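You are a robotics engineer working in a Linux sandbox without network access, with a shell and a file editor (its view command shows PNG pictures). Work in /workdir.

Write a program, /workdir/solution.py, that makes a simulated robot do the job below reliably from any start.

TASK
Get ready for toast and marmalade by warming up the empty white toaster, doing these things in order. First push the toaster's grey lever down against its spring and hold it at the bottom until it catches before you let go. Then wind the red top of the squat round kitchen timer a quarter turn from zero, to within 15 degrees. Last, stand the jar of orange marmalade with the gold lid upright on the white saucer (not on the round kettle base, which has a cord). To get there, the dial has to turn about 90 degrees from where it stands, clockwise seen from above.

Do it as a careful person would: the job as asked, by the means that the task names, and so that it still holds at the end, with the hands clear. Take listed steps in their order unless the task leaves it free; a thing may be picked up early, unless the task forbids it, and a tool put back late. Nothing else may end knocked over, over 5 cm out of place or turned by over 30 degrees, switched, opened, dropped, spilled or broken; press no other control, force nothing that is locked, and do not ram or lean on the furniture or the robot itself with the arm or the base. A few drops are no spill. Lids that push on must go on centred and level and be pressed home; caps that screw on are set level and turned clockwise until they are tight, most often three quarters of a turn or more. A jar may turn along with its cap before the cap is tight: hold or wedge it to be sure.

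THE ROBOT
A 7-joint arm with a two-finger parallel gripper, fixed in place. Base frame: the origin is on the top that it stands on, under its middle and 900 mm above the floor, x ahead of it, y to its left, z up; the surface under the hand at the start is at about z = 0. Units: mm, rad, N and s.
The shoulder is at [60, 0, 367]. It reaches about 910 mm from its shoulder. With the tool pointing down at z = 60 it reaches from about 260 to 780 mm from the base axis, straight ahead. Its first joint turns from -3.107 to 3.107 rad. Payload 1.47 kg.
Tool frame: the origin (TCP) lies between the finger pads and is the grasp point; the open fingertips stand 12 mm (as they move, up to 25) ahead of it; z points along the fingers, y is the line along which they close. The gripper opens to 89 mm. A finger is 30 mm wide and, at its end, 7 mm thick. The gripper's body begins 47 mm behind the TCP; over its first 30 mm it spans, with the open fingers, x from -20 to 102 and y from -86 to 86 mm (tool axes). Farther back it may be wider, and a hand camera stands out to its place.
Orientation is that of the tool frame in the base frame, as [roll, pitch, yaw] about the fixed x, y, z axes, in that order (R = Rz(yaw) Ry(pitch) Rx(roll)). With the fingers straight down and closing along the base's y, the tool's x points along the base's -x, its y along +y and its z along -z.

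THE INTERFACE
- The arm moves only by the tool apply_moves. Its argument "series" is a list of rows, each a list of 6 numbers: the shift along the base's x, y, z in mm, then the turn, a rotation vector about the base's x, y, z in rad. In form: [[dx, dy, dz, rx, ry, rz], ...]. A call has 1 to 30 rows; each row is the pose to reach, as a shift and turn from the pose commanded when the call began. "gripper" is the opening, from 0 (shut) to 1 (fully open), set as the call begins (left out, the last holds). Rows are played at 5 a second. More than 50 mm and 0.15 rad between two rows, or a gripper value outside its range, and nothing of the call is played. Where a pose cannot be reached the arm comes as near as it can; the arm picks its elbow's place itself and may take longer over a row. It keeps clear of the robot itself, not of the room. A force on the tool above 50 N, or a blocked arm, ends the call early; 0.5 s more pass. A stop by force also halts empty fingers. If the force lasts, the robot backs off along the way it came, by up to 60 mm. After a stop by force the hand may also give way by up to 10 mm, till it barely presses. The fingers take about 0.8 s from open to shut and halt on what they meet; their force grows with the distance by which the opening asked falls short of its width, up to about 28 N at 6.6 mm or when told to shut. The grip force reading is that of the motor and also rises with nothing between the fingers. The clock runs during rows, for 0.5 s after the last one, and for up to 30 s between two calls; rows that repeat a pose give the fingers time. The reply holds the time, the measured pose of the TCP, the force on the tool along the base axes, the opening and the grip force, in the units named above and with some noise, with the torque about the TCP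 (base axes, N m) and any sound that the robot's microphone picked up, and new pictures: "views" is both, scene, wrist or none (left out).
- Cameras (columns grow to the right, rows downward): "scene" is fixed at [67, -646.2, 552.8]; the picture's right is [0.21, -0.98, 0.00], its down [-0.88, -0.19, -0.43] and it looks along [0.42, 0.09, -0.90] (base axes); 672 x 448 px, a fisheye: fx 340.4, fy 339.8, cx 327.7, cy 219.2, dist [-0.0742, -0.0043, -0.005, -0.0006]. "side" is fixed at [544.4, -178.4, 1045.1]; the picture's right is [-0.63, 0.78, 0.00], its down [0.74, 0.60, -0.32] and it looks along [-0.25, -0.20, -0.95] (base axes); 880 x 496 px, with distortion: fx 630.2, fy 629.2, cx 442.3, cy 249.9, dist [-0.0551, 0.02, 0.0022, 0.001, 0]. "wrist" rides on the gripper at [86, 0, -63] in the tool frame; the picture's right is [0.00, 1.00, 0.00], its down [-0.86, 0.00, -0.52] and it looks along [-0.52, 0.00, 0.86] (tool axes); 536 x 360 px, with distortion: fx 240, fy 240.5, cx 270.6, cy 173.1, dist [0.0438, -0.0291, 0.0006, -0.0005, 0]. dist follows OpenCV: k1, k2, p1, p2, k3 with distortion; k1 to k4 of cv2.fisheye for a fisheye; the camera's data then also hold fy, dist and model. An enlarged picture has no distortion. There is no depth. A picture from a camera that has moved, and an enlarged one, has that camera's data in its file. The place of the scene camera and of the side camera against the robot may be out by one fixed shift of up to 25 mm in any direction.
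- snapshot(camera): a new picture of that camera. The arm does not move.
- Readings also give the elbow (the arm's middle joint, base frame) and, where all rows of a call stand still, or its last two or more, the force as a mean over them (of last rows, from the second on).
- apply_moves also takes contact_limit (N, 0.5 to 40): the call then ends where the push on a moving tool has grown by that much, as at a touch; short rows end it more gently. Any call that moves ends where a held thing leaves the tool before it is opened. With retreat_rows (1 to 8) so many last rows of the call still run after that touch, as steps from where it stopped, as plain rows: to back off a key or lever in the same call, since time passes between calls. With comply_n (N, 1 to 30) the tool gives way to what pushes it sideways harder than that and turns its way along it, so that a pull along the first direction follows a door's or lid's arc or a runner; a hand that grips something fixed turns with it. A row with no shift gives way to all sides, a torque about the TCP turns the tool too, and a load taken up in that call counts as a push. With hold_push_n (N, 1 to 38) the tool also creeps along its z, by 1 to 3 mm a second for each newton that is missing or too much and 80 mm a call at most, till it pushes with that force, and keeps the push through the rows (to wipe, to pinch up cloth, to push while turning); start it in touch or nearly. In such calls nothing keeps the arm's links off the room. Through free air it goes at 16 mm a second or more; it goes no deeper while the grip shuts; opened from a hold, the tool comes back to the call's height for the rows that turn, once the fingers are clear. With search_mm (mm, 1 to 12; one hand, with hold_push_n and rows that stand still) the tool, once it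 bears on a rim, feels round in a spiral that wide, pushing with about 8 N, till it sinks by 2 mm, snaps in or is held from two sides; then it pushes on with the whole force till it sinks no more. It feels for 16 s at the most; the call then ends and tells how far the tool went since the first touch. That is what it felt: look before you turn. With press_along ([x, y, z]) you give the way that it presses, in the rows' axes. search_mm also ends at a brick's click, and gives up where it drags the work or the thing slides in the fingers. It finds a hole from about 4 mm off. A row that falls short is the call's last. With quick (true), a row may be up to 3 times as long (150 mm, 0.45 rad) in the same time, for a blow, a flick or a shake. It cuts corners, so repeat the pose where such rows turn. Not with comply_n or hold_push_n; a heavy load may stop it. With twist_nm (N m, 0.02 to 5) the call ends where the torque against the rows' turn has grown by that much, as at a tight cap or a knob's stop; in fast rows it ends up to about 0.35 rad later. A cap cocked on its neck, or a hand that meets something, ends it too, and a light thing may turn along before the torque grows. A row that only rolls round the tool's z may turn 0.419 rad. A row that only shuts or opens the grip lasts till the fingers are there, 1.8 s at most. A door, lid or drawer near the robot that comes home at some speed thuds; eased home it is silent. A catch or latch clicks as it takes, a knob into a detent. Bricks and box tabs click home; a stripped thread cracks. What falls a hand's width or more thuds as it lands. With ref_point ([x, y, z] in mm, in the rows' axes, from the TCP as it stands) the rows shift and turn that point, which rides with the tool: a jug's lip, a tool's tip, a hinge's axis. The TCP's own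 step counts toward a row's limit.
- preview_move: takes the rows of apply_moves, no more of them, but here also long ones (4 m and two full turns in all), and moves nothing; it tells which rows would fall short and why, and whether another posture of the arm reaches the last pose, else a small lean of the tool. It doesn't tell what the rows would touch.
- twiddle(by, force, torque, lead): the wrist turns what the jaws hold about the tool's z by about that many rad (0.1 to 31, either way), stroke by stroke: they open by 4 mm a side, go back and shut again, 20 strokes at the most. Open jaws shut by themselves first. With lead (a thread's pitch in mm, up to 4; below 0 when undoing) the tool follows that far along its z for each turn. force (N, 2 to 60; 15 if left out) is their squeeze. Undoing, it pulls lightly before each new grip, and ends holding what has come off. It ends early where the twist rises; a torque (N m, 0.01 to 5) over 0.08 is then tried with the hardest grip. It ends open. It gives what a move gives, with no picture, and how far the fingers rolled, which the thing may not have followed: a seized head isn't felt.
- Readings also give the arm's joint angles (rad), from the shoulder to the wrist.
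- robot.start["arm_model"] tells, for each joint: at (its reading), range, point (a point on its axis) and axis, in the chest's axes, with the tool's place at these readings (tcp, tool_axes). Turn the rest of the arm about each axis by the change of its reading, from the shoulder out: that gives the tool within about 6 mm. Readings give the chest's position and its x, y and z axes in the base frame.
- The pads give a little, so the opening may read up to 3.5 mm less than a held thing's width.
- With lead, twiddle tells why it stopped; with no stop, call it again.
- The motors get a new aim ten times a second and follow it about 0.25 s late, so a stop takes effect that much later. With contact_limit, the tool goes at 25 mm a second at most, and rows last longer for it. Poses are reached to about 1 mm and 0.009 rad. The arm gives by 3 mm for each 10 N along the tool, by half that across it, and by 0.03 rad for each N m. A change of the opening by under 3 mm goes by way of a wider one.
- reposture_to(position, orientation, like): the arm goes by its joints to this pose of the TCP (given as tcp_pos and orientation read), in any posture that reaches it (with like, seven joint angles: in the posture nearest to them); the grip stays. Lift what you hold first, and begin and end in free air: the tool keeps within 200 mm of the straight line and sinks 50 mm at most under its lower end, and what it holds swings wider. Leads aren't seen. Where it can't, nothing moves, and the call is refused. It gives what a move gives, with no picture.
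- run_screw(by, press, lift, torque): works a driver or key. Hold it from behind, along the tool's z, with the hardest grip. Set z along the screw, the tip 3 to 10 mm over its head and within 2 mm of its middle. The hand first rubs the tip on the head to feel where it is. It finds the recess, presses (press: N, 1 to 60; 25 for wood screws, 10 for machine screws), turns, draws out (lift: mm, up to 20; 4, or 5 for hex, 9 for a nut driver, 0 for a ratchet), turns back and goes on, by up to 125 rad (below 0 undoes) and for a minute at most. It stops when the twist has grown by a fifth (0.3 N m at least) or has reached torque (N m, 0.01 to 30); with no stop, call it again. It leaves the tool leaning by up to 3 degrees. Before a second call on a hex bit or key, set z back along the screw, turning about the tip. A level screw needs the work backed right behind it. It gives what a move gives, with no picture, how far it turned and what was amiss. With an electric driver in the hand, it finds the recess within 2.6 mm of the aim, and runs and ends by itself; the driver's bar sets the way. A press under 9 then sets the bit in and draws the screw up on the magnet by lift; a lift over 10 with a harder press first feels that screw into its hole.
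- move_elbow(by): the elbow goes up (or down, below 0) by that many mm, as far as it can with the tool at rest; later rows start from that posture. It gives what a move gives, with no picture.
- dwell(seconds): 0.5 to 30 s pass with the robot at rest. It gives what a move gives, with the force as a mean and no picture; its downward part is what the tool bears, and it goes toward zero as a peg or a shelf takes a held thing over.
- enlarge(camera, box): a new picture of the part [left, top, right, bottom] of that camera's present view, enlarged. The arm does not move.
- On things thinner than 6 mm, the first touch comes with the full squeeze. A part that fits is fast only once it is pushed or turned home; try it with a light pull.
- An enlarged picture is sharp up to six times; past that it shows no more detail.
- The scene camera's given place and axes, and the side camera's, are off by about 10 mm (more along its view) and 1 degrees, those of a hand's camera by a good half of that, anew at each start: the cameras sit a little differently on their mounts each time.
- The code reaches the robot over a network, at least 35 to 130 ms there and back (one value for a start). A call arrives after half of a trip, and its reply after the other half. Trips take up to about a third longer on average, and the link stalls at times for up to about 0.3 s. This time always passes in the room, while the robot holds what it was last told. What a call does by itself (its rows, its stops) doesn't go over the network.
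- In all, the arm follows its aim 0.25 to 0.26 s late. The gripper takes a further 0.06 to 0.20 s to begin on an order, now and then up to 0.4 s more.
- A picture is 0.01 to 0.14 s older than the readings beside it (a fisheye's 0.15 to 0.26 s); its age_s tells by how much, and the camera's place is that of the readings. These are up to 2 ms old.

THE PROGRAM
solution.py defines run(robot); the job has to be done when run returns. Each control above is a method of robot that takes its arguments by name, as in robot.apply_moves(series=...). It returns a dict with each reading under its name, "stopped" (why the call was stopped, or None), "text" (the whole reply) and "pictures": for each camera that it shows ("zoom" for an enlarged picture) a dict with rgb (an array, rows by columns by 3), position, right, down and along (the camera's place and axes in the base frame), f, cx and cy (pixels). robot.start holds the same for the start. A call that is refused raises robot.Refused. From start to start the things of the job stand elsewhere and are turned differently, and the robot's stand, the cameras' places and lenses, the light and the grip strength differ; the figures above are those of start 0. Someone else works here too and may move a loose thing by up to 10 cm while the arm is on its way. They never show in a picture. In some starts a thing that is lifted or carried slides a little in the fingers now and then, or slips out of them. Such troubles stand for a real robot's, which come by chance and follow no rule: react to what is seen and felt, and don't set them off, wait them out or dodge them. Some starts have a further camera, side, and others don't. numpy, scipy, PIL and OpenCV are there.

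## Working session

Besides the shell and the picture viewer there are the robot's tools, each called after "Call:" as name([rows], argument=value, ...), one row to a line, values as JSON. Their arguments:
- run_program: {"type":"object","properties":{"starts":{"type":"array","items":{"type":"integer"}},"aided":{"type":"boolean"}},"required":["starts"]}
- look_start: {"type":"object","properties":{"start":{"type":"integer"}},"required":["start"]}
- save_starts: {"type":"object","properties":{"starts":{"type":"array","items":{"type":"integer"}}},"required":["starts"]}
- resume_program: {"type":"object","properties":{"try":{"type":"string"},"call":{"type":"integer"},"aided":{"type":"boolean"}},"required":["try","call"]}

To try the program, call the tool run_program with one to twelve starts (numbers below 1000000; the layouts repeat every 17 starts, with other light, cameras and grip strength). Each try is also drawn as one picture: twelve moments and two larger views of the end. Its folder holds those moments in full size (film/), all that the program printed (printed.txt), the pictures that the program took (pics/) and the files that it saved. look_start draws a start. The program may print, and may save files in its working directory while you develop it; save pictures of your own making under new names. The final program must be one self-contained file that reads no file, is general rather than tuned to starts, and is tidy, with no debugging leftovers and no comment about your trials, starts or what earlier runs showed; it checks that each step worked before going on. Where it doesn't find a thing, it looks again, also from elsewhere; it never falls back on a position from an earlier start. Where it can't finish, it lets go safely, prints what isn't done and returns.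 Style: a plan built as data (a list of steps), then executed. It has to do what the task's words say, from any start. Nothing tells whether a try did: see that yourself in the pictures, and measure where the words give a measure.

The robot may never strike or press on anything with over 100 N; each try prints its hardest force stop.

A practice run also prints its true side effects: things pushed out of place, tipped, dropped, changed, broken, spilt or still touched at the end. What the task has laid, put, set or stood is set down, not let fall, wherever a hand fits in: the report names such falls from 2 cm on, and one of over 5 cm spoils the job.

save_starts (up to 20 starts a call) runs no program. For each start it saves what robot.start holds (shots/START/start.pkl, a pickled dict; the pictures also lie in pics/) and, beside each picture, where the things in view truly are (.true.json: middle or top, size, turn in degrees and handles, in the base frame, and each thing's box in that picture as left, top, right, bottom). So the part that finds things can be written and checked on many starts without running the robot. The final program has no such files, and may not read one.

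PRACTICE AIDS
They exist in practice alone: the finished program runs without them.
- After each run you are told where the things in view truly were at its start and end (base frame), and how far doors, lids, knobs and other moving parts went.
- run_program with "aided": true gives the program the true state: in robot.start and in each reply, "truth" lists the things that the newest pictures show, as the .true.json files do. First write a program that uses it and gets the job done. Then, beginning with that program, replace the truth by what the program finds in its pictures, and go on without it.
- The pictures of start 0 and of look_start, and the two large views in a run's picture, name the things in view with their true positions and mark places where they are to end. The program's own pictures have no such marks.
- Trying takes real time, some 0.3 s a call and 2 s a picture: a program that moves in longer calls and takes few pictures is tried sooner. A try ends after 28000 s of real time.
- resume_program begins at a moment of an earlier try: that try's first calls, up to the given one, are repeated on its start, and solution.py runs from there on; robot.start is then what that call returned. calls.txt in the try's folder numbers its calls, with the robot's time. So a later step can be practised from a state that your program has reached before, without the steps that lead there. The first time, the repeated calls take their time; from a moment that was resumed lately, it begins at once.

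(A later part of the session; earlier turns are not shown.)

```bash
cd /workdir && cat dev/p3_steps.py; cat dev/shim.py
```

```text
# ---------------------------------------------------------------- step: find the things

def lookouts(job, sightings):
    """Poses to search from: rolling on the spot until the toaster or the saucer
    has been sighted, then over the stretch of counter that leads to them."""
    here = job.arm.pose.position

    def leads():
        turns = [wrap(bearing(place) - bearing(here)) for place in sightings["toaster"] + sightings["saucer"]]
        return [turn for turn in turns if abs(turn) < 90]

    for roll in (-155.0, -80.0, 0.0, 80.0, 155.0):
        if not leads():
            yield Pose(here, bearing(here) + roll)
    if leads():
        toward = bearing(here) + np.percentile(leads(), 25)
        for swing, distance, height, roll, tilt in LOOKOUTS:
            position = at_height(SHOULDER, height) + distance * direction(toward + swing)
            yield Pose(position, toward + swing + roll, tilt * direction(0.0))


def survey(job):
    sightings = {name: [] for name in BULK}

    def sight(view):
        for name in BULK:
            sightings[name] += find(view, name, SHOULDER, 950.0)
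            place = agreed(sightings[name])
            if place is not None:
                job.places[name] = place

    for view in job.start_views:
        sight(view)
    for count, pose in enumerate(lookouts(job, sightings), 1):
        job.arm.swing_to(pose)
        job.views.append(job.arm.look())
        sight(job.views[-1])
        if count >= 4 and all(name in job.places for name in NEEDED):
            return


def check_found(job):
    for name in NEEDED:
        if name not in job.places:
            raise Trouble(f"the {name} is not to be seen")
    for name in ("toaster", "saucer", "jar"):
        job.inspect(name)
    job.calibrate()


# ---------------------------------------------------------------- step: learn the timer's scale

def read_side(job):
    """The side of the timer under the hand, unrolled; None if the timer doesn't show."""
    view = job.arm.look()
    job.views.append(view)
    if not job.track(view, "timer"):
        return None
    close = job.arm.zoom(view, job.places["timer"] + 42 * UP, 48.0)
    return unroll_timer(close, job.places["timer"]) if job.track(close, "timer", reach=10.0) else None


def learn_scale(job):
    def poses(job):
        timer = job.places["timer"]
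        hover = Pose(at_height(timer, DIAL_VIEW_Z), bearing(timer) + 135)
        return hover, hover

    job.approach("timer", poses, watch=["jar"])
    sides, first_place = [], job.places["timer"]
    for quarter in range(4):
        if quarter:
            job.arm.roll(-90.0)
        sides.append(read_side(job))
        if sides[-1] is None or apart(first_place, job.places["timer"]) > 20:
            raise Trouble("the timer is no longer under the hand")
    inks, facings, marks = map(np.array, zip(*sides))
    weights = facings[:, None, :] ** 3 + 1e-9
    job.index = index_azimuth(marks.max(axis=0))
    if job.index is not None:
        job.scale = np.roll((inks * weights).sum(axis=0) / weights.sum(axis=0), -round(job.index), axis=1)
    job.calibrate()


def check_scale(job):
    if job.scale is None:
        raise Trouble("the timer's index mark is not to be seen")


# ---------------------------------------------------------------- step: latch the lever

def lever_poses(toaster):
    """The pose from which the lever shows, and that in which the shut fingertips lie on it."""
    inward = direction(toaster[2])
    on_top = Pose(at_height(toaster, LEVER_TOP) - LEVER_AHEAD * inward, toaster[2] - 90, 40 * direction(90.0))
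    on_top = on_top.shifted(-on_top.axes @ SHUT_FINGERTIP)
    return on_top.shifted(90 * UP - 45 * inward), on_top


def press_lever(job):
    arm = job.arm
    job.inspect("toaster")
    toaster = job.places["toaster"]
    hover, on_top = lever_poses(toaster)
    arm.grip(0.0)
    job.travel(hover)
    if any(apart(place, toaster) > 10 for place in find(arm.look(), "toaster", toaster, 135.0)):
        raise Trouble("the toaster has been moved")
    arm.move(on_top.shifted(8 * UP), step=35.0)
    arm.feel(on_top.shifted(-(LEVER_TRAVEL + 10) * UP), force=14.0)
    arm.hold_still(1.0)
    arm.move(arm.pose.shifted(25 * UP - 6 * direction(toaster[2])), hover)


def check_lever(job):
    if slit_showing(job.arm.look(), job.places["toaster"]) < 0.85:
        raise Trouble("the lever has not stayed down")


# ---------------------------------------------------------------- step: wind the timer

def index_roll(job):
    """The roll at which the hand's camera faces the timer's index mark."""
    return float(np.clip(wrap(job.index - bearing(job.places["timer"])), -MAX_ROLL, MAX_ROLL))


def dial_poses(job):
    """Over the timer and round its dial, headed so that the whole turn clears its neighbours."""
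    timer, turn = job.places["timer"], WIND - job.wound

    def grip(roll):
        return Pose(at_height(timer, DIAL_GRIP_Z), bearing(timer) + roll)

    def cost(roll):
        sweep = [grip(roll - part * turn) for part in np.linspace(0, 1, 7)]
        rolling = abs(roll - job.arm.pose.roll) + 0.5 * abs(roll - turn - index_roll(job))
        return 30 * job.crowding(sweep, skip=["timer"]) + rolling

    rolls = [roll for roll in np.arange(-MAX_ROLL, MAX_ROLL + 1, 10.0) if abs(roll - turn) <= MAX_ROLL]
    best = grip(min(rolls, key=cost))
    return best.at_least(DIAL_CLOSE_Z), best


def wind_timer(job):
    """Turn the dial by what is still missing, pressing down so that the timer's body stays put."""
    arm = job.arm
    grip = job.approach("timer", dial_poses, watch=["jar"])
    if abs(WIND - job.wound) > WIND_TOLERANCE:
        if arm.feel(grip, force=6.0):
            raise Trouble("the fingers met something beside the dial")
        arm.grip(0.0)
        if abs(arm.width - 2 * BULK["timer"].radius) > 4:
            raise Trouble("the fingers did not close on the dial")
        held = arm.pose
        try:
            arm.roll(job.wound - WIND, step=12.0, sink=5.0)
        finally:
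            job.wound -= held.turn_to(arm.pose)
        arm.grip(1.0)
    arm.move(arm.pose.at_least(DIAL_VIEW_Z))


def check_timer(job):
    """Read the dial's scale against the index mark, rolling round to wherever that shows."""
    arm = job.arm
    nearest = np.clip(arm.pose.roll, index_roll(job) - 30, index_roll(job) + 30)
    for roll in (nearest, index_roll(job), 135.0, 45.0, -45.0, -135.0):
        if abs(roll - arm.pose.roll) > 3:
            arm.roll(roll - arm.pose.roll)
        side = read_side(job)
        if side is None:
            raise Trouble("the timer is no longer under the hand")
        ink, facing, mark = side
        index = index_azimuth(mark)
        if index is None:
            continue
        turns = np.arange(-10, 150)
        scores = scale_agreement(job.scale, np.roll(ink, -round(index), axis=1), np.roll(facing, -round(index)), turns)
        best = np.argmax(scores - 0.001 * np.abs(turns - job.wound))
        if scores[best] > 0.55:
            job.index, job.wound = index, float(turns[best])
            if abs(WIND - job.wound) > WIND_TOLERANCE:
                raise Trouble(f"the timer reads {job.wound:.0f} degrees")
            return
    raise Trouble("the timer's scale cannot be read")


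# ---------------------------------------------------------------- step: stand the jar on the saucer

def holding(foot, hang, swing):
    """The pose that has the jar's foot at that place, headed that far off the arm's own heading."""
    pose = Pose(foot, bearing(foot) + swing, JAR_TILT * direction(0.0))
    return pose.shifted(-pose.axes @ hang)


def best_swing(job, foot, hang):
    """The least swing at which the arm reaches a jar standing there and the hand clears its neighbours."""
    def cost(swing):
        pose = holding(foot, hang, swing)
        poses = [pose, above_jar(pose)]
        return abs(swing) + 3 * job.crowding(poses, skip=["jar"]) + 10 * max(map(out_of_reach, poses))

    return min(np.arange(-60.0, 61.0, 5.0), key=cost)


def above_jar(grip):
    return grip.shifted(75 * UP - 25 * direction(grip.heading))


def jar_poses(job):
    """Over the jar and round its body; the TCP stays a little short of its axis to keep the palm off the lid."""
    jar = job.places["jar"]
    hang = Pose(jar, 0.0, JAR_TILT * direction(0.0)).axes.T @ [7.0, 0.0, -JAR_GRIP_Z]
    grip = holding(jar, hang, best_swing(job, jar, hang))
    return above_jar(grip), grip


def look_at_load(job):
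    """See how the jar hangs now and where the saucer is; gives the jar's foot and whether the saucer showed."""
    pose, view = job.arm.pose, job.arm.look()
    foot = find_held_jar(view, pose.carries(job.hang))
    if foot is None or job.arm.width < 50:
        raise Trouble("the jar is not in the hand")
    job.hang = pose.axes.T @ (foot - pose.position)
    return foot, job.track(view, "saucer")


def way_to_saucer(job, foot):
    """Stops that carry the jar round what is in its way, low where the counter is bare, to just short of the saucer.
    Detours go to the toaster's side rather than toward the counter's edge."""
    start, saucer = job.arm.pose, job.places["saucer"]
    swings = wrap(start.heading - bearing(foot)), best_swing(job, saucer + SAUCER_WELL.height * UP, job.hang)
    along = direction(azimuth(saucer - foot))
    inward = np.cross(UP, along)
    inward *= np.sign(inward @ (job.places["toaster"] - foot))
    girth = BULK["jar"].radius * direction(np.arange(0.0, 360.0, 30.0))
    body = np.vstack([HAND, job.hang + girth @ start.axes])
    abreast = foot + along * np.clip(along @ (job.places["timer"] - foot), 0, apart(foot, saucer))

    def stops(height, detour):
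        corners = [foot, abreast + detour * inward] if detour else [foot]
        left = apart(corners[-1], saucer) - SAUCER_STAND_OFF
        if left > 45:
            corners += [corners[-1] + length * direction(azimuth(saucer - corners[-1])) for length in (left - 30, left)]
        heights = [height] * (len(corners) - 1) + [CARRY_HIGH]
        return [holding(at_height(corner, z), job.hang,
                        np.interp(apart(corner, saucer), [0, apart(foot, saucer) + 1], swings[::-1]))
                for corner, z in zip(corners, heights)]

    def cost(choice):
        height, detour = choice
        way = way_through(*stops(*choice), holding(at_height(saucer, CARRY_HIGH), job.hang, swings[1]))
        return 20 * job.crowding(way, body, skip=["jar", "saucer"]) + max(detour, -5 * detour) + 2 * height

    choices = product((CARRY_LOW, CARRY_HIGH), (0, -20, 20, 40, 60, 80, 110, 140, 180))
    return stops(*min(choices, key=cost)), swings[1]


def lower_jar(job):
    """Lower the jar until it bears on something, and give its foot's height then."""
    arm = job.arm
    arm.feel(arm.pose.shifted(-(arm.pose.carries(job.hang)[2] + 6) * UP), force=3.0)
    return look_at_load(job)[0][2]


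def move_jar(job):
    arm = job.arm
    grip = job.approach("jar", jar_poses, watch=["timer", "saucer"])
    arm.move(grip, step=28.0)
    arm.grip(0.0)
    if abs(arm.width - 2 * BULK["jar"].radius) > 6:
        raise Trouble("the fingers did not close on the jar")
    job.hang = arm.pose.axes.T @ (job.places["jar"] - arm.pose.position)
    foot, _ = look_at_load(job)
    first_hang = job.hang
    for _ in range(4):
        aim = job.places["saucer"]
        stops, swing = way_to_saucer(job, foot)
        arm.move(*stops, step=35.0)
        foot, saucer_shows = look_at_load(job)
        if np.linalg.norm(job.hang - first_hang) > 16:
            raise Trouble("the jar has slid in the fingers")
        if not saucer_shows and apart(foot, aim) > SAUCER_STAND_OFF - 10:
            let_go(job)
            job.inspect("saucer")
            raise Trouble("the saucer is not where it was")
        if apart(aim, job.places["saucer"]) > 25:
            continue
        short = arm.pose.shifted((CARRY_HIGH - foot[2]) * UP)
        over = holding(at_height(job.places["saucer"], CARRY_HIGH), job.hang, swing)
        arm.move(*([short] if foot[2] < CARRY_HIGH - 5 else []), over, step=35.0)
        if lower_jar(job) < SAUCER_WELL.height + 6:
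            release(job)
            return
        arm.move(over, short, step=35.0)
        foot, _ = look_at_load(job)
    raise Trouble("the jar does not come down in the saucer's well")


def check_jar(job):
    view = job.arm.look()
    job.track(view, "saucer")
    saucer, share = fit_saucer_rim(view, job.places["saucer"])
    if share < 0.4:
        job.inspect("saucer")
        view, saucer = job.views[-1], job.places["saucer"]
    foot = find_held_jar(view, job.places["jar"])
    if foot is None or abs(foot[2] - SAUCER_WELL.height) > 12 or apart(foot, saucer) > 14:
        raise Trouble("the jar does not stand in the middle of the saucer")


# ---------------------------------------------------------------- the plan

def release(job):
    """Open the fingers where they are and draw the hand up and back."""
    arm = job.arm
    if job.hang is not None:
        job.places["jar"], job.hang = at_height(arm.pose.carries(job.hang), 0.0), None
    if 20 < arm.width < 80:
        arm.grip(1.0)
    rise = 200 - arm.pose.position[2]
    if rise > 10:
        back = at_height(arm.pose.axes[:, 2], 0.0)
        arm.move(arm.pose.shifted(rise * (UP - 0.45 * back)))


def let_go(job):
    """After any trouble: set down what is held and get the hand clear."""
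    try:
        if job.hang is not None and job.arm.width > 50:
            lower_jar(job)
    except Trouble as trouble:
        print(f"While setting the jar down: {trouble}")
    try:
        release(job)
    except Trouble as trouble:
        print(f"While drawing back: {trouble}")


Step = namedtuple("Step", "goal act check tries")
PLAN = [
    Step("find the toaster, the timer, the jar and the saucer", survey, check_found, tries=2),
    Step("learn the timer's scale at zero", learn_scale, check_scale, tries=3),
    Step("push the toaster's lever down until it catches", press_lever, check_lever, tries=4),
    Step("wind the timer a quarter turn", wind_timer, check_timer, tries=5),
    Step("stand the jar on the saucer", move_jar, check_jar, tries=6),
]


def run(robot):
    job = Job(robot)
    for number, step in enumerate(PLAN):
        for _ in range(step.tries):
            try:
                step.act(job)
                step.check(job)
            except (Trouble, robot.Refused) as trouble:
                print(f"Trying to {step.goal}: {trouble}")
                let_go(job)
            else:
                print(f"Done: {step.goal}.")
                break
        else:
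            print("Not done: " + "; ".join(later.goal for later in PLAN[number:]) + ".")
            return


# ---- development shim (not in the final program)
_run = run


def run(robot):
    import time, pickle
    T = {t['name']: t for t in robot.start.get('truth', [])}
    state = dict(job=None, t=0.0, cpu=time.process_time(), n=0)
    keys = {'timer': 'dial', 'jar': 'orange marmalade jar', 'saucer': 'saucer', 'toaster': 'toaster lever'}

    def truth(o):
        for t in o.get('truth', []):
            old = T.get(t['name'])
            if old and t['name'] in ('kitchen timer', 'saucer', 'toaster', 'drink bottle', 'orange marmalade jar', 'kettle base'):
                if np.linalg.norm(np.array(old['centre']) - t['centre']) > 4 or abs(t.get('tilt', 0) - old.get('tilt', 0)) > 3:
                    print('      true:', t['name'], old['centre'], '->', t['centre'], 'yaw', old.get('yaw'), t.get('yaw'), 'tilt', t.get('tilt'))
            if old and t['name'] in ('dial', 'toaster lever') and abs(old['now'] - t['now']) > 5:
                print('      true:', t['name'], t['now'])
            T[t['name']] = t

    class Proxy:
        start, Refused = robot.start, robot.Refused

        def __getattr__(self, name):
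            def call(**k):
                cpu = time.process_time() - state['cpu']
                o = getattr(robot, name)(**k)
                state['n'] += 1
                if 'tcp_pos' in o:
                    n = len(k.get('series', []))
                    opts = ' '.join(f'{a[:7]}={b}' for a, b in k.items() if a in ('gripper', 'contact_limit', 'seconds'))
                    err = ''
                    if name == 'apply_moves':
                        err = 'err %.1f' % np.linalg.norm(np.array(state['p']) + k['series'][-1][:3] - o['tcp_pos'])
                    print(f"{state['n']:3d} {o['time_s']:5.1f} cpu{cpu:4.1f} {name[:5]}{n or ''} {opts}", np.round(o['tcp_pos']).astype(int).tolist(), err,
                          'F', np.round(o.get('mean force', o['wrist_force']), 1).tolist(), 'w', o['width'], np.round(o['joint angles'], 1).tolist(), o['stopped'] or '', o.get('heard', ''))
                    state['p'] = o['tcp_pos']
                    if err and float(err[4:]) > 8 and not o['stopped']: print(o['text'][:400])
                truth(o)
                state['cpu'] = time.process_time() - (0 if 'tcp_pos' in o else cpu)
                return o
            return call

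    state['p'] = robot.start['tcp_pos']
    track = Job.track

    def logged(self, view, name, **k):
        ok = track(self, view, name, **k)
        p, t = self.places[name], T.get(keys[name])
        e = ''
        if ok and t:
            c = np.array(t['handles'][0]) + 147.5 * direction(14.8) if name == 'toaster' else np.array(t['centre'])
            e = np.round((p - c)[:2], 1).tolist()
        print('      see', name, np.round(p, 1).tolist() if ok else 'MISSED', e)
        return ok
    Job.track = logged
    cal = Job.calibrate

    def calibrate(self):
        cal(self)
        print('      mount', np.round(self.arm.mount[:3], 1), np.round(np.degrees(self.arm.mount[3:]), 2), {k: np.round(v).tolist() for k, v in self.places.items()})
    Job.calibrate = calibrate
    for fn, show in (('find_held_jar', lambda r, a: None if r is None else np.round(r, 1).tolist()), ('slit_showing', lambda r, a: r), ('index_azimuth', lambda r, a: (r, round(float(a[0].max()), 2))),
                     ('best_swing', lambda r, a: r), ('scale_agreement', lambda r, a: (int(a[3][r.argmax()]), round(float(r.max()), 2), round(float(np.where(abs(a[3] - a[3][r.argmax()]) > 10, r, 0).max()), 2)))):
        def wrap_fn(f, fn=fn, show=show):
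            def g(*a):
                r = f(*a)
                print('      ' + fn, show(r, a))
                return r
            return g
        globals()[fn] = wrap_fn(globals()[fn])
    _run(Proxy())
```

Call:
run_program(starts=[1,2,3,4,5,6,7,8,9,10,11,12], aided=true)

```text
start 1: the program ran to its end; ended at 100 s after 78 calls; force stops 0; side effects: none; picture: runs/008_start1/film.png
truly, at the start (base frame, mm): toaster lever middle [737.0, -463.0, 120.0], slid to -0.0 (shut 0.0, open 58.0); dial middle [270.0, -317.0, 48.0], turned to 0.0 degrees (shut 0.0, open 355.0); orange marmalade jar middle [317.0, -500.0, 52.0], turned 52.0 degrees; saucer middle [573.0, -672.0, 10.0], turned -45.0 degrees; drink bottle cap middle [419.0, -97.0, 195.0], turned -93.0 degrees; drink bottle middle [419.0, -97.0, 102.0], turned -93.0 degrees; thyme jar lid middle [577.0, -104.0, 130.0], turned -53.0 degrees; cloves jar lid middle [542.0, -58.0, 130.0], turned -53.0 degrees; chilli jar lid middle [507.0, -12.0, 130.0], turned -53.0 degrees; oregano jar lid middle [558.0, -119.0, 78.0], turned -53.0 degrees; cumin jar lid middle [523.0, -73.0, 78.0], turned -53.0 degrees; paprika jar lid middle [488.0, -26.0, 78.0], turned -53.0 degrees; thyme jar middle [605.0, -83.0, 106.0], turned -53.0 degrees; cloves jar middle [570.0, -37.0, 106.0], turned -53.0 degrees; garlic jar lid middle [389.0, 54.0, 114.0], turned -47.0 degrees; mustard powder box middle [502.0, 118.0, 254.0], turned -73.0 degrees
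truly, at the end (base frame, mm): toaster lever middle [737.0, -463.0, 120.0], slid to -0.0 (shut 0.0, open 58.0); dial middle [270.0, -318.0, 48.0], turned to 86.7 degrees (shut 0.0, open 355.0); orange marmalade jar middle [573.0, -671.0, 57.0], turned 93.0 degrees; saucer middle [573.0, -672.0, 10.0], turned -45.0 degrees; lid middle [573.0, -671.0, 105.0], turned 93.0 degrees; toaster cancel button middle [661.0, -517.0, 52.0], slid to -0.0 (shut 0.0, open 4.0); browning dial middle [643.0, -458.0, 52.0], turned to 0.0 degrees (shut 0.0, open 270.0); kettle base middle [540.0, -429.0, 12.0], turned -83.0 degrees; toaster middle [778.0, -452.0, 89.0], turned -75.0 degrees; toaster cord middle [886.0, -361.0, 161.0]; kettle cord middle [724.0, -237.0, 96.0]
truly, parts that move: toaster lever slides from 0 (shut) to 58 (open) mm: -0 at the start, -0 to 58 on the way, -0 at the end; dial turns from 0 (shut) to 355 (open) degrees: 0 at the start, 0 to 90.9 on the way, 86.7 at the end; browning dial turns from 0 (shut) to 270 (open) degrees: 0 at the start, 0 to 0 on the way, 0 at the end; toaster cancel button slides from 0 (shut) to 4 (open) mm: -0 at the start, -0 to -0 on the way, -0 at the end
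671.6, 0.0] [-2.2, 0.4]
 62  83.4 cpu 0.0 apply1 gripper=1.0 [460, -593, 91] err 0.8 F [-0.1, 0.2, 0.0] w 88.4 [-1.0, 1.0, -0.0, 1.7, -0.0, -0.5, 0.0]  
 63  85.0 cpu 0.0 apply5  [439, -561, 200] err 0.8 F [-0.5, -0.9, -0.7] w 88.4 [-1.0, 0.6, -0.0, 2.0, -0.0, -0.4, 0.0]  
      best_swing 0.0
 64  85.8 cpu 0.0 repos  [434, -555, 195]  F [-0.7, 0.6, -0.6] w 88.4 [-1.0, 0.6, -0.0, 2.1, -0.0, -0.4, 0.0]  
      see timer MISSED 
      see saucer [571.5, -671.8, 0.0] [-1.5, 0.2]
      see jar [447.0, -578.1, 0.0] [-1.0, -0.1]
 66  87.3 cpu 0.0 apply4 gripper=1.0 [428, -552, 146] err 1.6 F [0.0, 0.3, 0.6] w 88.4 [-1.0, 0.8, -0.0, 2.1, -0.0, -0.5, 0.0]  
      see timer MISSED 
      see saucer [571.0, -671.4, 0.0] [-2.0, 0.6]
      see jar [446.8, -578.0, 0.0] [-1.2, 0.0]
 68  89.3 cpu 0.0 apply6  [444, -572, 72] err 0.8 F [0.4, -0.2, -0.4] w 88.4 [-1.0, 1.0, -0.0, 1.8, -0.0, -0.6, 0.0]  
 69  91.0 cpu 0.0 apply1 gripper=0.0 [444, -572, 72] err 0.4 F [0.2, 0.2, 0.0] w 71.3 [-1.0, 1.0, -0.0, 1.8, -0.0, -0.6, 0.0]  
      find_held_jar [446.9, -578.5, -1.2]
      see saucer [570.8, -671.3, 0.0] [-2.2, 0.7]
      best_swing 0.0
 71  92.5 cpu 0.1 apply4  [443, -571, 114] err 1.6 F [-0.1, -0.4, -1.7] w 71.3 [-1.0, 0.9, -0.0, 1.9, -0.0, -0.5, 0.0]  
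      true: orange marmalade jar [448.0, -578.0, 52.0] -> [447.0, -577.0, 93.0] yaw 89.0 89.0 tilt 0
      find_held_jar [445.6, -577.2, 40.1]
      see saucer [571.0, -671.5, 0.0] [-2.0, 0.5]
 73  94.7 cpu 0.0 apply7  [568, -666, 114] err 0.9 F [-0.1, 0.3, -2.5] w 71.3 [-0.9, 1.3, 0.0, 1.0, -0.0, -0.1, 0.0]  
      true: orange marmalade jar [447.0, -577.0, 93.0] -> [573.0, -671.0, 93.0] yaw 89.0 92.0 tilt 1
 74  97.2 cpu 0.0 apply10 contact=3.0 [569, -666, 78] err 10.2 F [0.3, 0.6, -0.1] w 71.3 [-0.9, 1.4, 0.0, 0.9, -0.0, -0.1, 0.0] stopped in row 10: the force on the tool changed by as much as was asked; the commanded pose now lies on the row's line, as far along as the tool got 
      true: orange marmalade jar [573.0, -671.0, 93.0] -> [573.0, -672.0, 57.0] yaw 92.0 92.0 tilt 1
      find_held_jar [571.5, -671.6, 4.4]
      see saucer MISSED 
 76  98.5 cpu 0.0 apply1 gripper=1.0 [569, -666, 78] err 0.0 F [0.0, -0.1, 0.0] w 88.6 [-0.9, 1.4, 0.0, 0.9, -0.0, -0.1, 0.0]  
 77 100.2 cpu 0.0 apply6  [543, -633, 201] err 1.1 F [-0.2, 0.2, 0.5] w 88.6 [-0.9, 0.9, 0.0, 1.5, -0.0, -0.1, 0.0]  pop
      true: toaster lever -0.0
      see saucer MISSED 
      find_held_jar [572.4, -671.8, 2.4]
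Done: stand the jar on the saucer.

start 2: the program ran to its end; ended at 86 s after 65 calls; force stops 0; side effects: none; picture: runs/008_start2/film.png
truly, at the start (base frame, mm): toaster lever middle [701.0, -428.0, 120.0], slid to -0.0 (shut 0.0, open 58.0); dial middle [288.0, -287.0, 48.0], turned to 0.0 degrees (shut 0.0, open 355.0); orange marmalade jar middle [396.0, -600.0, 52.0], turned 132.0 degrees; saucer middle [537.0, -636.0, 10.0], turned -45.0 degrees; drink bottle cap middle [384.0, -62.0, 195.0], turned -93.0 degrees; kitchen timer middle [288.0, -287.0, 17.0], turned -79.0 degrees; lid middle [396.0, -599.0, 100.0], turned 132.0 degrees; drink bottle middle [384.0, -62.0, 102.0], turned -93.0 degrees
truly, at the end (base frame, mm): toaster lever middle [702.0, -428.0, 62.0], slid to 57.7 (shut 0.0, open 58.0); dial middle [288.0, -288.0, 48.0], turned to 90.6 degrees (shut 0.0, open 355.0); orange marmalade jar middle [535.0, -638.0, 57.0], turned 140.0 degrees; saucer middle [537.0, -636.0, 10.0], turned -45.0 degrees; lid middle [535.0, -638.0, 105.0], turned 140.0 degrees; toaster cancel button middle [626.0, -482.0, 52.0], slid to -0.0 (shut 0.0, open 4.0); browning dial middle [607.0, -422.0, 52.0], turned to 0.0 degrees (shut 0.0, open 270.0); kettle base middle [504.0, -394.0, 12.0], turned -83.0 degrees; toaster middle [742.0, -417.0, 89.0], turned -75.0 degrees; kitchen timer middle [288.0, -288.0, 17.0], turned -79.0 degrees; toaster cord middle [850.0, -326.0, 161.0]; kettle cord middle [688.0, -202.0, 96.0]
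truly, parts that move: toaster lever slides from 0 (shut) to 58 (open) mm: -0 at the start, -0 to 57.9 on the way, 57.7 at the end; dial turns from 0 (shut) to 355 (open) degrees: 0 at the start, 0 to 92.9 on the way, 90.6 at the end; browning dial turns from 0 (shut) to 270 (open) degrees: 0 at the start, 0 to 0 on the way, 0 at the end; toaster cancel button slides from 0 (shut) to 4 (open) mm: -0 at the start, -0 to -0 on the way, -0 at the end
 -288, 169] err 5.9 F [0.7, -0.1, -0.5] w 88.7 [-0.3, -0.0, -0.6, 2.6, -0.0, 0.6, 2.2]  
      see timer [288.7, -286.9, 0.0] [0.7, 1.1]
      see timer [289.0, -286.6, 0.0] [1.0, 1.4]
      index_azimuth (191.05682688625626, 0.42)
      scale_agreement (92, 0.94, 0.79)
Done: wind the timer a quarter turn.
      best_swing 0.0
 51  72.2 cpu 0.0 repos  [376, -564, 195]  F [0.8, 0.3, 0.6] w 88.7 [-1.0, 0.6, -0.0, 2.2, -0.0, -0.5, 0.0]  
      see timer MISSED 
      see saucer [537.5, -634.0, 0.0] [0.5, 2.0]
      see jar [397.2, -597.4, 0.0] [1.2, 2.6]
 53  73.7 cpu 0.0 apply4 gripper=1.0 [383, -569, 146] err 1.3 F [0.0, 0.4, 0.2] w 88.7 [-1.0, 0.7, -0.0, 2.1, -0.0, -0.6, 0.0]  
      see timer MISSED 
      see saucer [536.9, -634.1, 0.0] [-0.1, 1.9]
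      see jar [396.7, -597.5, 0.0] [0.7, 2.5]
 55  75.5 cpu 0.0 apply6  [393, -591, 72] err 0.9 F [-0.2, 0.4, -0.4] w 88.7 [-1.0, 1.0, -0.0, 1.9, -0.0, -0.6, 0.0]  
 56  77.2 cpu 0.0 apply1 gripper=0.0 [392, -591, 72] err 0.4 F [-0.2, -0.1, 0.2] w 69.7 [-1.0, 1.0, -0.0, 1.9, -0.0, -0.6, 0.0]  
      find_held_jar [397.3, -597.3, -1.2]
      see saucer [535.9, -634.3, 0.0] [-1.1, 1.7]
      best_swing 0.0
 58  78.7 cpu 0.1 apply4  [393, -590, 115] err 1.7 F [0.8, 0.5, -1.5] w 69.7 [-1.0, 0.9, -0.0, 1.9, -0.0, -0.6, 0.0]  
      true: orange marmalade jar [397.0, -599.0, 52.0] -> [398.0, -599.0, 95.0] yaw 133.0 133.0 tilt 1
      find_held_jar [398.6, -597.0, 41.1]
      see saucer [536.7, -634.4, 0.0] [-0.3, 1.6]
 60  80.7 cpu 0.0 apply7  [530, -630, 112] err 2.4 F [-0.5, 0.1, -1.6] w 69.7 [-0.9, 1.1, -0.0, 1.4, -0.0, -0.3, 0.0]  
      true: orange marmalade jar [398.0, -599.0, 95.0] -> [536.0, -638.0, 92.0] yaw 133.0 140.0 tilt 1
 61  83.1 cpu 0.0 apply9 contact=3.0 [531, -630, 77] err 9.3 F [0.0, 0.0, 0.5] w 69.7 [-0.9, 1.2, -0.0, 1.3, -0.0, -0.3, 0.0] stopped in row 9: the force on the tool changed by as much as was asked; the commanded pose now lies on the row's line, as far along as the tool got 
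      true: orange marmalade jar [536.0, -638.0, 92.0] -> [537.0, -638.0, 57.0] yaw 140.0 140.0 tilt 1
      find_held_jar [537.3, -635.6, 3.5]
      see saucer MISSED 
 63  84.3 cpu 0.0 apply1 gripper=1.0 [530, -630, 78] err 0.9 F [0.1, 0.0, -0.1] w 88.9 [-0.9, 1.2, -0.0, 1.3, -0.0, -0.3, 0.0]  
 64  86.1 cpu 0.0 apply6  [504, -597, 201] err 2.1 F [0.0, 0.1, -0.5] w 88.9 [-0.9, 0.8, -0.0, 1.7, -0.0, -0.2, 0.0]  
      see saucer MISSED 
      find_held_jar [536.0, -636.7, 3.0]
Done: stand the jar on the saucer.

start 3: the program ran to its end; ended at 84 s after 66 calls; force stops 0; side effects: none; picture: runs/008_start3/film.png
truly, at the start (base frame, mm): toaster lever middle [702.0, -428.0, 120.0], slid to -0.0 (shut 0.0, open 58.0); dial middle [130.0, -318.0, 48.0], turned to 0.0 degrees (shut 0.0, open 355.0); orange marmalade jar middle [376.0, -536.0, 52.0], turned -133.0 degrees; saucer middle [538.0, -636.0, 10.0], turned -45.0 degrees
truly, at the end (base frame, mm): toaster lever middle [702.0, -428.0, 62.0], slid to 57.7 (shut 0.0, open 58.0); dial middle [132.0, -318.0, 48.0], turned to 88.6 degrees (shut 0.0, open 355.0); orange marmalade jar middle [534.0, -637.0, 57.0], turned -127.0 degrees; saucer middle [538.0, -636.0, 10.0], turned -45.0 degrees; lid middle [534.0, -637.0, 105.0], turned -127.0 degrees; toaster cancel button middle [626.0, -481.0, 52.0], slid to -0.0 (shut 0.0, open 4.0); browning dial middle [607.0, -422.0, 52.0], turned to 0.0 degrees (shut 0.0, open 270.0); kettle base middle [504.0, -394.0, 12.0], turned -83.0 degrees; toaster middle [742.0, -417.0, 89.0], turned -75.0 degrees; toaster cord middle [851.0, -326.0, 161.0]
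truly, parts that move: toaster lever slides from 0 (shut) to 58 (open) mm: -0 at the start, -0 to 58 on the way, 57.7 at the end; dial turns from 0 (shut) to 355 (open) degrees: 0 at the start, 0 to 91.3 on the way, 88.6 at the end; browning dial turns from 0 (shut) to 270 (open) degrees: 0 at the start, 0 to 0 on the way, 0 at the end; toaster cancel button slides from 0 (shut) to 4 (open) mm: -0 at the start, -0 to -0 on the way, -0 at the end
1.8 F [0.2, -0.2, 0.1] w 88.7 [-0.3, -0.3, -1.1, 2.7, -0.5, 0.6, -0.5]  
      see timer [132.7, -319.4, 0.0] [0.7, -1.4]
      see timer [132.5, -319.5, 0.0] [0.5, -1.5]
      index_azimuth (4.393538599638608, 0.31)
      scale_agreement (90, 0.88, 0.71)
Done: wind the timer a quarter turn.
      best_swing 0.0
 52  69.8 cpu 0.0 repos  [364, -510, 195]  F [-0.5, 1.0, 0.3] w 88.7 [-1.0, 0.5, -0.0, 2.4, -0.0, -0.6, 0.0]  
      see timer MISSED 
      see saucer [538.2, -636.5, 0.0] [0.2, -0.5]
      see jar [376.7, -536.9, 0.0] [0.7, -0.9]
 54  71.3 cpu 0.0 apply4 gripper=1.0 [361, -509, 147] err 0.7 F [-0.2, 0.0, 0.2] w 88.7 [-1.0, 0.6, -0.0, 2.3, -0.0, -0.7, 0.0]  
      see timer MISSED 
      see saucer [537.8, -636.6, 0.0] [-0.2, -0.6]
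      see jar [376.8, -536.9, 0.0] [0.8, -0.9]
 56  73.1 cpu 0.0 apply6  [373, -532, 72] err 0.8 F [-0.6, -0.1, 0.8] w 88.7 [-1.0, 0.9, -0.0, 2.1, -0.0, -0.8, 0.0]  
 57  74.8 cpu 0.0 apply1 gripper=0.0 [373, -532, 72] err 0.2 F [0.1, -0.1, 0.1] w 69.3 [-1.0, 0.9, -0.0, 2.1, -0.0, -0.8, 0.0]  
      find_held_jar [376.6, -536.7, 0.1]
      see saucer [537.4, -636.5, 0.0] [-0.6, -0.5]
      best_swing 0.0
 59  76.7 cpu 0.1 apply6  [426, -562, 112] err 2.0 F [-0.2, 0.3, -2.0] w 69.3 [-1.0, 0.9, -0.0, 2.0, -0.0, -0.6, 0.0]  
      true: orange marmalade jar [376.0, -536.0, 52.0] -> [429.0, -566.0, 91.0] yaw -133.0 -131.0 tilt 1
      find_held_jar [430.1, -566.7, 40.0]
      see saucer [537.9, -636.6, 0.0] [-0.1, -0.6]
 61  78.5 cpu 0.0 apply6  [532, -633, 112] err 2.2 F [-0.9, -1.0, -2.2] w 69.3 [-0.9, 1.1, 0.0, 1.4, -0.0, -0.3, 0.0]  
      true: orange marmalade jar [429.0, -566.0, 92.0] -> [535.0, -638.0, 91.0] yaw -131.0 -127.0 tilt 0
 62  81.0 cpu 0.0 apply10 contact=3.0 [531, -633, 78] err 11.3 F [-0.4, 1.1, -1.8] w 69.3 [-0.9, 1.2, 0.0, 1.3, -0.0, -0.3, 0.0] stopped in row 10: the force on the tool changed by as much as was asked; the commanded pose now lies on the row's line, as far along as the tool got 
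      true: orange marmalade jar [535.0, -638.0, 91.0] -> [534.0, -637.0, 57.0] yaw -127.0 -127.0 tilt 0
      find_held_jar [534.7, -637.7, 5.4]
      see saucer MISSED 
 64  82.2 cpu 0.0 apply1 gripper=1.0 [531, -633, 78] err 0.2 F [0.1, 0.0, -0.4] w 88.9 [-0.9, 1.2, 0.0, 1.3, -0.0, -0.3, 0.0]  
 65  84.0 cpu 0.0 apply6  [506, -600, 200] err 1.0 F [-0.4, 0.6, 1.2] w 88.9 [-0.9, 0.8, 0.0, 1.7, -0.0, -0.3, 0.0]  
      see saucer MISSED 
      find_held_jar [535.0, -638.0, 2.0]
Done: stand the jar on the saucer.

start 4: the program ran to its end; ended at 89 s after 66 calls; force stops 0; side effects: none; picture: runs/008_start4/film.png
truly, at the start (base frame, mm): toaster lever middle [702.0, -428.0, 120.0], slid to -0.0 (shut 0.0, open 58.0); dial middle [263.0, -259.0, 48.0], turned to 0.0 degrees (shut 0.0, open 355.0); orange marmalade jar middle [393.0, -579.0, 52.0], turned -63.0 degrees; saucer middle [538.0, -636.0, 10.0], turned -45.0 degrees; lid middle [394.0, -578.0, 100.0], turned -63.0 degrees
truly, at the end (base frame, mm): toaster lever middle [702.0, -428.0, 62.0], slid to 57.7 (shut 0.0, open 58.0); dial middle [262.0, -260.0, 48.0], turned to 86.8 degrees (shut 0.0, open 355.0); orange marmalade jar middle [538.0, -635.0, 57.0], turned -57.0 degrees; saucer middle [538.0, -636.0, 10.0], turned -45.0 degrees; lid middle [538.0, -635.0, 105.0], turned -57.0 degrees; toaster cancel button middle [626.0, -481.0, 52.0], slid to -0.0 (shut 0.0, open 4.0); browning dial middle [607.0, -422.0, 52.0], turned to 0.0 degrees (shut 0.0, open 270.0); kettle base middle [504.0, -394.0, 12.0], turned -83.0 degrees; toaster middle [742.0, -417.0, 89.0], turned -75.0 degrees; toaster cord middle [851.0, -326.0, 161.0]; kettle cord middle [688.0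, -202.0, 96.0]
truly, parts that move: toaster lever slides from 0 (shut) to 58 (open) mm: -0 at the start, -0 to 57.9 on the way, 57.7 at the end; dial turns from 0 (shut) to 355 (open) degrees: 0 at the start, 0 to 89.7 on the way, 86.8 at the end; browning dial turns from 0 (shut) to 270 (open) degrees: 0 at the start, 0 to 0 on the way, 0 at the end; toaster cancel button slides from 0 (shut) to 4 (open) mm: -0 at the start, -0 to -0 on the way, -0 at the end
171] err 2.1 F [-0.2, 0.3, 0.0] w 88.6 [-0.1, -0.3, -0.9, 2.7, -0.4, 0.6, -0.4]  
      see timer [262.0, -258.0, 0.0] [0.0, 2.0]
      see timer [261.6, -258.1, 0.0] [-0.4, 1.9]
      index_azimuth (14.75715275606808, 0.34)
      scale_agreement (89, 0.96, 0.87)
Done: wind the timer a quarter turn.
      best_swing 0.0
 52  74.0 cpu 0.0 repos  [381, -540, 195]  F [0.6, 0.1, 0.9] w 88.6 [-1.0, 0.6, -0.0, 2.2, -0.0, -0.5, 0.0]  
      see timer MISSED 
      see saucer [538.0, -634.1, 0.0] [-0.0, 1.9]
      see jar [394.4, -577.0, 0.0] [1.4, 2.0]
 54  75.6 cpu 0.0 apply4 gripper=1.0 [378, -548, 147] err 1.1 F [0.5, 0.1, -0.7] w 88.6 [-1.0, 0.7, -0.0, 2.2, -0.0, -0.6, 0.0]  
      see timer MISSED 
      see saucer [537.4, -634.3, 0.0] [-0.6, 1.7]
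      see jar [394.1, -577.4, 0.0] [1.1, 1.6]
 56  77.6 cpu 0.0 apply6  [389, -571, 72] err 1.7 F [-0.5, 0.4, -0.7] w 88.6 [-1.0, 1.0, -0.0, 2.0, -0.0, -0.6, 0.0]  
 57  79.4 cpu 0.0 apply1 gripper=0.0 [389, -571, 73] err 0.4 F [-0.4, 0.0, 0.2] w 71.8 [-1.0, 1.0, -0.0, 2.0, -0.0, -0.6, 0.0]  
      find_held_jar [393.6, -576.8, -1.0]
      see saucer [536.2, -634.0, 0.0] [-1.8, 2.0]
      best_swing 0.0
 59  81.0 cpu 0.1 apply4  [389, -571, 114] err 0.4 F [-0.1, 0.9, -1.5] w 71.8 [-1.1, 0.8, -0.0, 2.0, -0.1, -0.6, 0.0]  
      true: orange marmalade jar [393.0, -579.0, 52.0] -> [393.0, -579.0, 93.0] yaw -63.0 -63.0 tilt 0
      find_held_jar [393.5, -577.4, 40.1]
      see saucer [537.1, -634.3, 0.0] [-0.9, 1.7]
 61  83.2 cpu 0.0 apply7  [532, -628, 113] err 0.8 F [-0.3, -0.2, -2.2] w 71.8 [-0.9, 1.1, -0.0, 1.4, -0.0, -0.3, 0.0]  
      true: orange marmalade jar [393.0, -579.0, 93.0] -> [537.0, -635.0, 92.0] yaw -63.0 -57.0 tilt 1
 62  85.8 cpu 0.0 apply10 contact=3.0 [532, -628, 78] err 9.8 F [0.8, 0.1, -0.2] w 71.8 [-0.9, 1.2, -0.0, 1.3, -0.0, -0.3, 0.0] stopped in row 10: the force on the tool changed by as much as was asked; the commanded pose now lies on the row's line, as far along as the tool got 
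      true: orange marmalade jar [537.0, -635.0, 92.0] -> [538.0, -635.0, 57.0] yaw -57.0 -57.0 tilt 0
      find_held_jar [538.0, -633.5, 4.0]
      see saucer MISSED 
 64  87.2 cpu 0.0 apply1 gripper=1.0 [532, -629, 78] err 0.1 F [-0.2, 0.2, 0.1] w 88.8 [-0.9, 1.2, -0.0, 1.3, -0.0, -0.3, 0.0]  
 65  89.0 cpu 0.0 apply6  [508, -596, 201] err 1.5 F [-1.1, 0.3, -0.3] w 88.8 [-0.9, 0.8, -0.0, 1.7, -0.0, -0.3, 0.0]  
      see saucer MISSED 
      find_held_jar [538.5, -633.9, 2.8]
Done: stand the jar on the saucer.

start 5: the program ran to its end; ended at 84 s after 66 calls; force stops 0; side effects: none; picture: runs/008_start5/film.png
truly, at the start (base frame, mm): toaster lever middle [701.0, -428.0, 120.0], slid to -0.0 (shut 0.0, open 58.0); dial middle [317.0, -501.0, 48.0], turned to 0.0 degrees (shut 0.0, open 355.0); orange marmalade jar middle [404.0, -580.0, 52.0], turned -142.0 degrees; saucer middle [537.0, -636.0, 10.0], turned -45.0 degrees; lid middle [404.0, -580.0, 100.0], turned -142.0 degrees; kitchen timer middle [316.0, -501.0, 18.0], turned -126.0 degrees; drink bottle cap middle [384.0, -62.0, 195.0], turned -93.0 degrees
truly, at the end (base frame, mm): toaster lever middle [702.0, -428.0, 62.0], slid to 57.7 (shut 0.0, open 58.0); dial middle [317.0, -503.0, 48.0], turned to 91.0 degrees (shut 0.0, open 355.0); orange marmalade jar middle [536.0, -638.0, 57.0], turned -135.0 degrees; saucer middle [537.0, -636.0, 10.0], turned -45.0 degrees; lid middle [536.0, -638.0, 105.0], turned -135.0 degrees; toaster cancel button middle [626.0, -482.0, 52.0], slid to -0.0 (shut 0.0, open 4.0); browning dial middle [607.0, -422.0, 52.0], turned to 0.0 degrees (shut 0.0, open 270.0); kitchen timer middle [317.0, -503.0, 18.0], turned -126.0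 degrees; kettle base middle [504.0, -394.0, 12.0], turned -83.0 degrees; toaster middle [742.0, -417.0, 89.0], turned -75.0 degrees; toaster cord middle [850.0, -326.0, 161.0]; kettle cord middle [688.0, -202.0, 96.0]
truly, parts that move: toaster lever slides from 0 (shut) to 58 (open) mm: -0 at the start, -0 to 58 on the way, 57.7 at the end; dial turns from 0 (shut) to 355 (open) degrees: 0 at the start, 0 to 93.5 on the way, 91 at the end; browning dial turns from 0 (shut) to 270 (open) degrees: 0 at the start, 0 to 0 on the way, 0 at the end; toaster cancel button slides from 0 (shut) to 4 (open) mm: -0 at the start, -0 to -0 on the way, -0 at the end
 1.0 F [1.1, -0.2, -0.4] w 88.8 [-0.5, 0.6, -0.7, 1.8, 0.5, 0.9, 1.8]  
      see timer [318.2, -504.5, 0.0] [1.2, -1.5]
      see timer [318.6, -504.3, 0.0] [1.6, -1.3]
      index_azimuth (143.5936123028482, 0.38)
      scale_agreement (93, 0.89, 0.85)
Done: wind the timer a quarter turn.
      best_swing 0.0
 52  70.0 cpu 0.0 repos  [387, -549, 195]  F [0.5, -0.6, -0.4] w 88.8 [-1.0, 0.6, -0.0, 2.2, -0.0, -0.5, 0.0]  
      see timer MISSED 
      see saucer [537.6, -636.5, 0.0] [0.6, -0.5]
      see jar [405.5, -580.2, 0.0] [1.5, -0.2]
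 54  71.5 cpu 0.0 apply4 gripper=1.0 [389, -553, 147] err 0.5 F [-0.1, 0.1, -0.3] w 88.8 [-1.0, 0.7, -0.0, 2.1, -0.0, -0.6, 0.0]  
      see timer MISSED 
      see saucer [537.5, -636.6, 0.0] [0.5, -0.6]
      see jar [405.6, -580.4, 0.0] [1.6, -0.4]
 56  73.3 cpu 0.0 apply6  [402, -574, 72] err 0.3 F [-0.8, -0.2, -0.7] w 88.8 [-1.0, 1.0, -0.0, 1.9, -0.0, -0.6, 0.0]  
 57  75.0 cpu 0.0 apply1 gripper=0.0 [402, -574, 72] err 0.2 F [-0.1, -0.2, 0.1] w 70.8 [-1.0, 1.0, -0.0, 1.9, 0.0, -0.6, 0.0]  
      find_held_jar [406.2, -579.9, -1.2]
      see saucer [536.7, -636.4, 0.0] [-0.3, -0.4]
      best_swing 0.0
 59  76.4 cpu 0.1 apply4  [402, -574, 113] err 0.8 F [0.3, 0.6, -1.0] w 70.8 [-1.0, 0.9, -0.0, 2.0, 0.0, -0.6, 0.0]  
      true: orange marmalade jar [405.0, -580.0, 52.0] -> [405.0, -579.0, 92.0] yaw -142.0 -142.0 tilt 1
      find_held_jar [405.9, -578.8, 39.5]
      see saucer [537.3, -636.6, 0.0] [0.3, -0.6]
 61  78.5 cpu 0.0 apply7  [533, -632, 114] err 0.6 F [-0.1, 0.0, -1.7] w 70.8 [-0.9, 1.1, 0.0, 1.4, -0.0, -0.3, 0.0]  
      true: orange marmalade jar [405.0, -579.0, 92.0] -> [537.0, -637.0, 93.0] yaw -142.0 -135.0 tilt 1
 62  81.1 cpu 0.0 apply10 contact=3.0 [533, -633, 77] err 9.8 F [0.2, -0.5, -0.7] w 70.8 [-0.9, 1.2, 0.0, 1.3, -0.0, -0.3, 0.0] stopped in row 10: the force on the tool changed by as much as was asked; the commanded pose now lies on the row's line, as far along as the tool got 
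      true: orange marmalade jar [537.0, -637.0, 93.0] -> [536.0, -638.0, 57.0] yaw -135.0 -135.0 tilt 0
      find_held_jar [537.3, -637.6, 3.9]
      see saucer MISSED 
 64  82.3 cpu 0.0 apply1 gripper=1.0 [533, -633, 77] err 0.1 F [-0.1, -0.3, -0.1] w 88.3 [-0.9, 1.2, 0.0, 1.3, -0.0, -0.3, 0.0]  
 65  84.1 cpu 0.0 apply6  [506, -599, 200] err 0.9 F [-0.8, 0.4, -0.1] w 88.3 [-0.9, 0.8, 0.0, 1.7, -0.0, -0.3, 0.0]  
      see saucer MISSED 
      find_held_jar [537.3, -638.4, 2.6]
Done: stand the jar on the saucer.

start 6: the program ran to its end; ended at 88 s after 65 calls; force stops 0; side effects: none; picture: runs/008_start6/film.png
truly, at the start (base frame, mm): toaster lever middle [666.0, -393.0, 120.0], slid to -0.0 (shut 0.0, open 58.0); dial middle [226.0, -251.0, 48.0], turned to 0.0 degrees (shut 0.0, open 355.0); orange marmalade jar middle [368.0, -523.0, 52.0], turned -45.0 degrees; saucer middle [543.0, -616.0, 10.0], turned -41.0 degrees; drink bottle cap middle [349.0, -26.0, 195.0], turned -93.0 degrees; thyme jar lid middle [507.0, -34.0, 130.0], turned -53.0 degrees; cloves jar lid middle [472.0, 13.0, 130.0], turned -53.0 degrees; chilli jar lid middle [437.0, 59.0, 130.0], turned -53.0 degrees; kettle plug middle [730.0, -128.0, 358.0], turned -45.0 degrees; mustard powder box middle [431.0, 188.0, 254.0], turned -73.0 degrees; thyme jar middle [534.0, -13.0, 106.0], turned -53.0 degrees; oregano jar lid middle [487.0, -48.0, 78.0], turned -53.0 degrees; cloves jar middle [499.0, 34.0, 106.0], turned -53.0 degrees; cumin jar lid middle [452.0, -2.0, 78.0], turned -53.0 degrees; drink bottle middle [349.0, -26.0, 102.0], turned -93.0 degrees; chilli jar middle [465.0, 80.0, 106.0], turned -53.0 degrees
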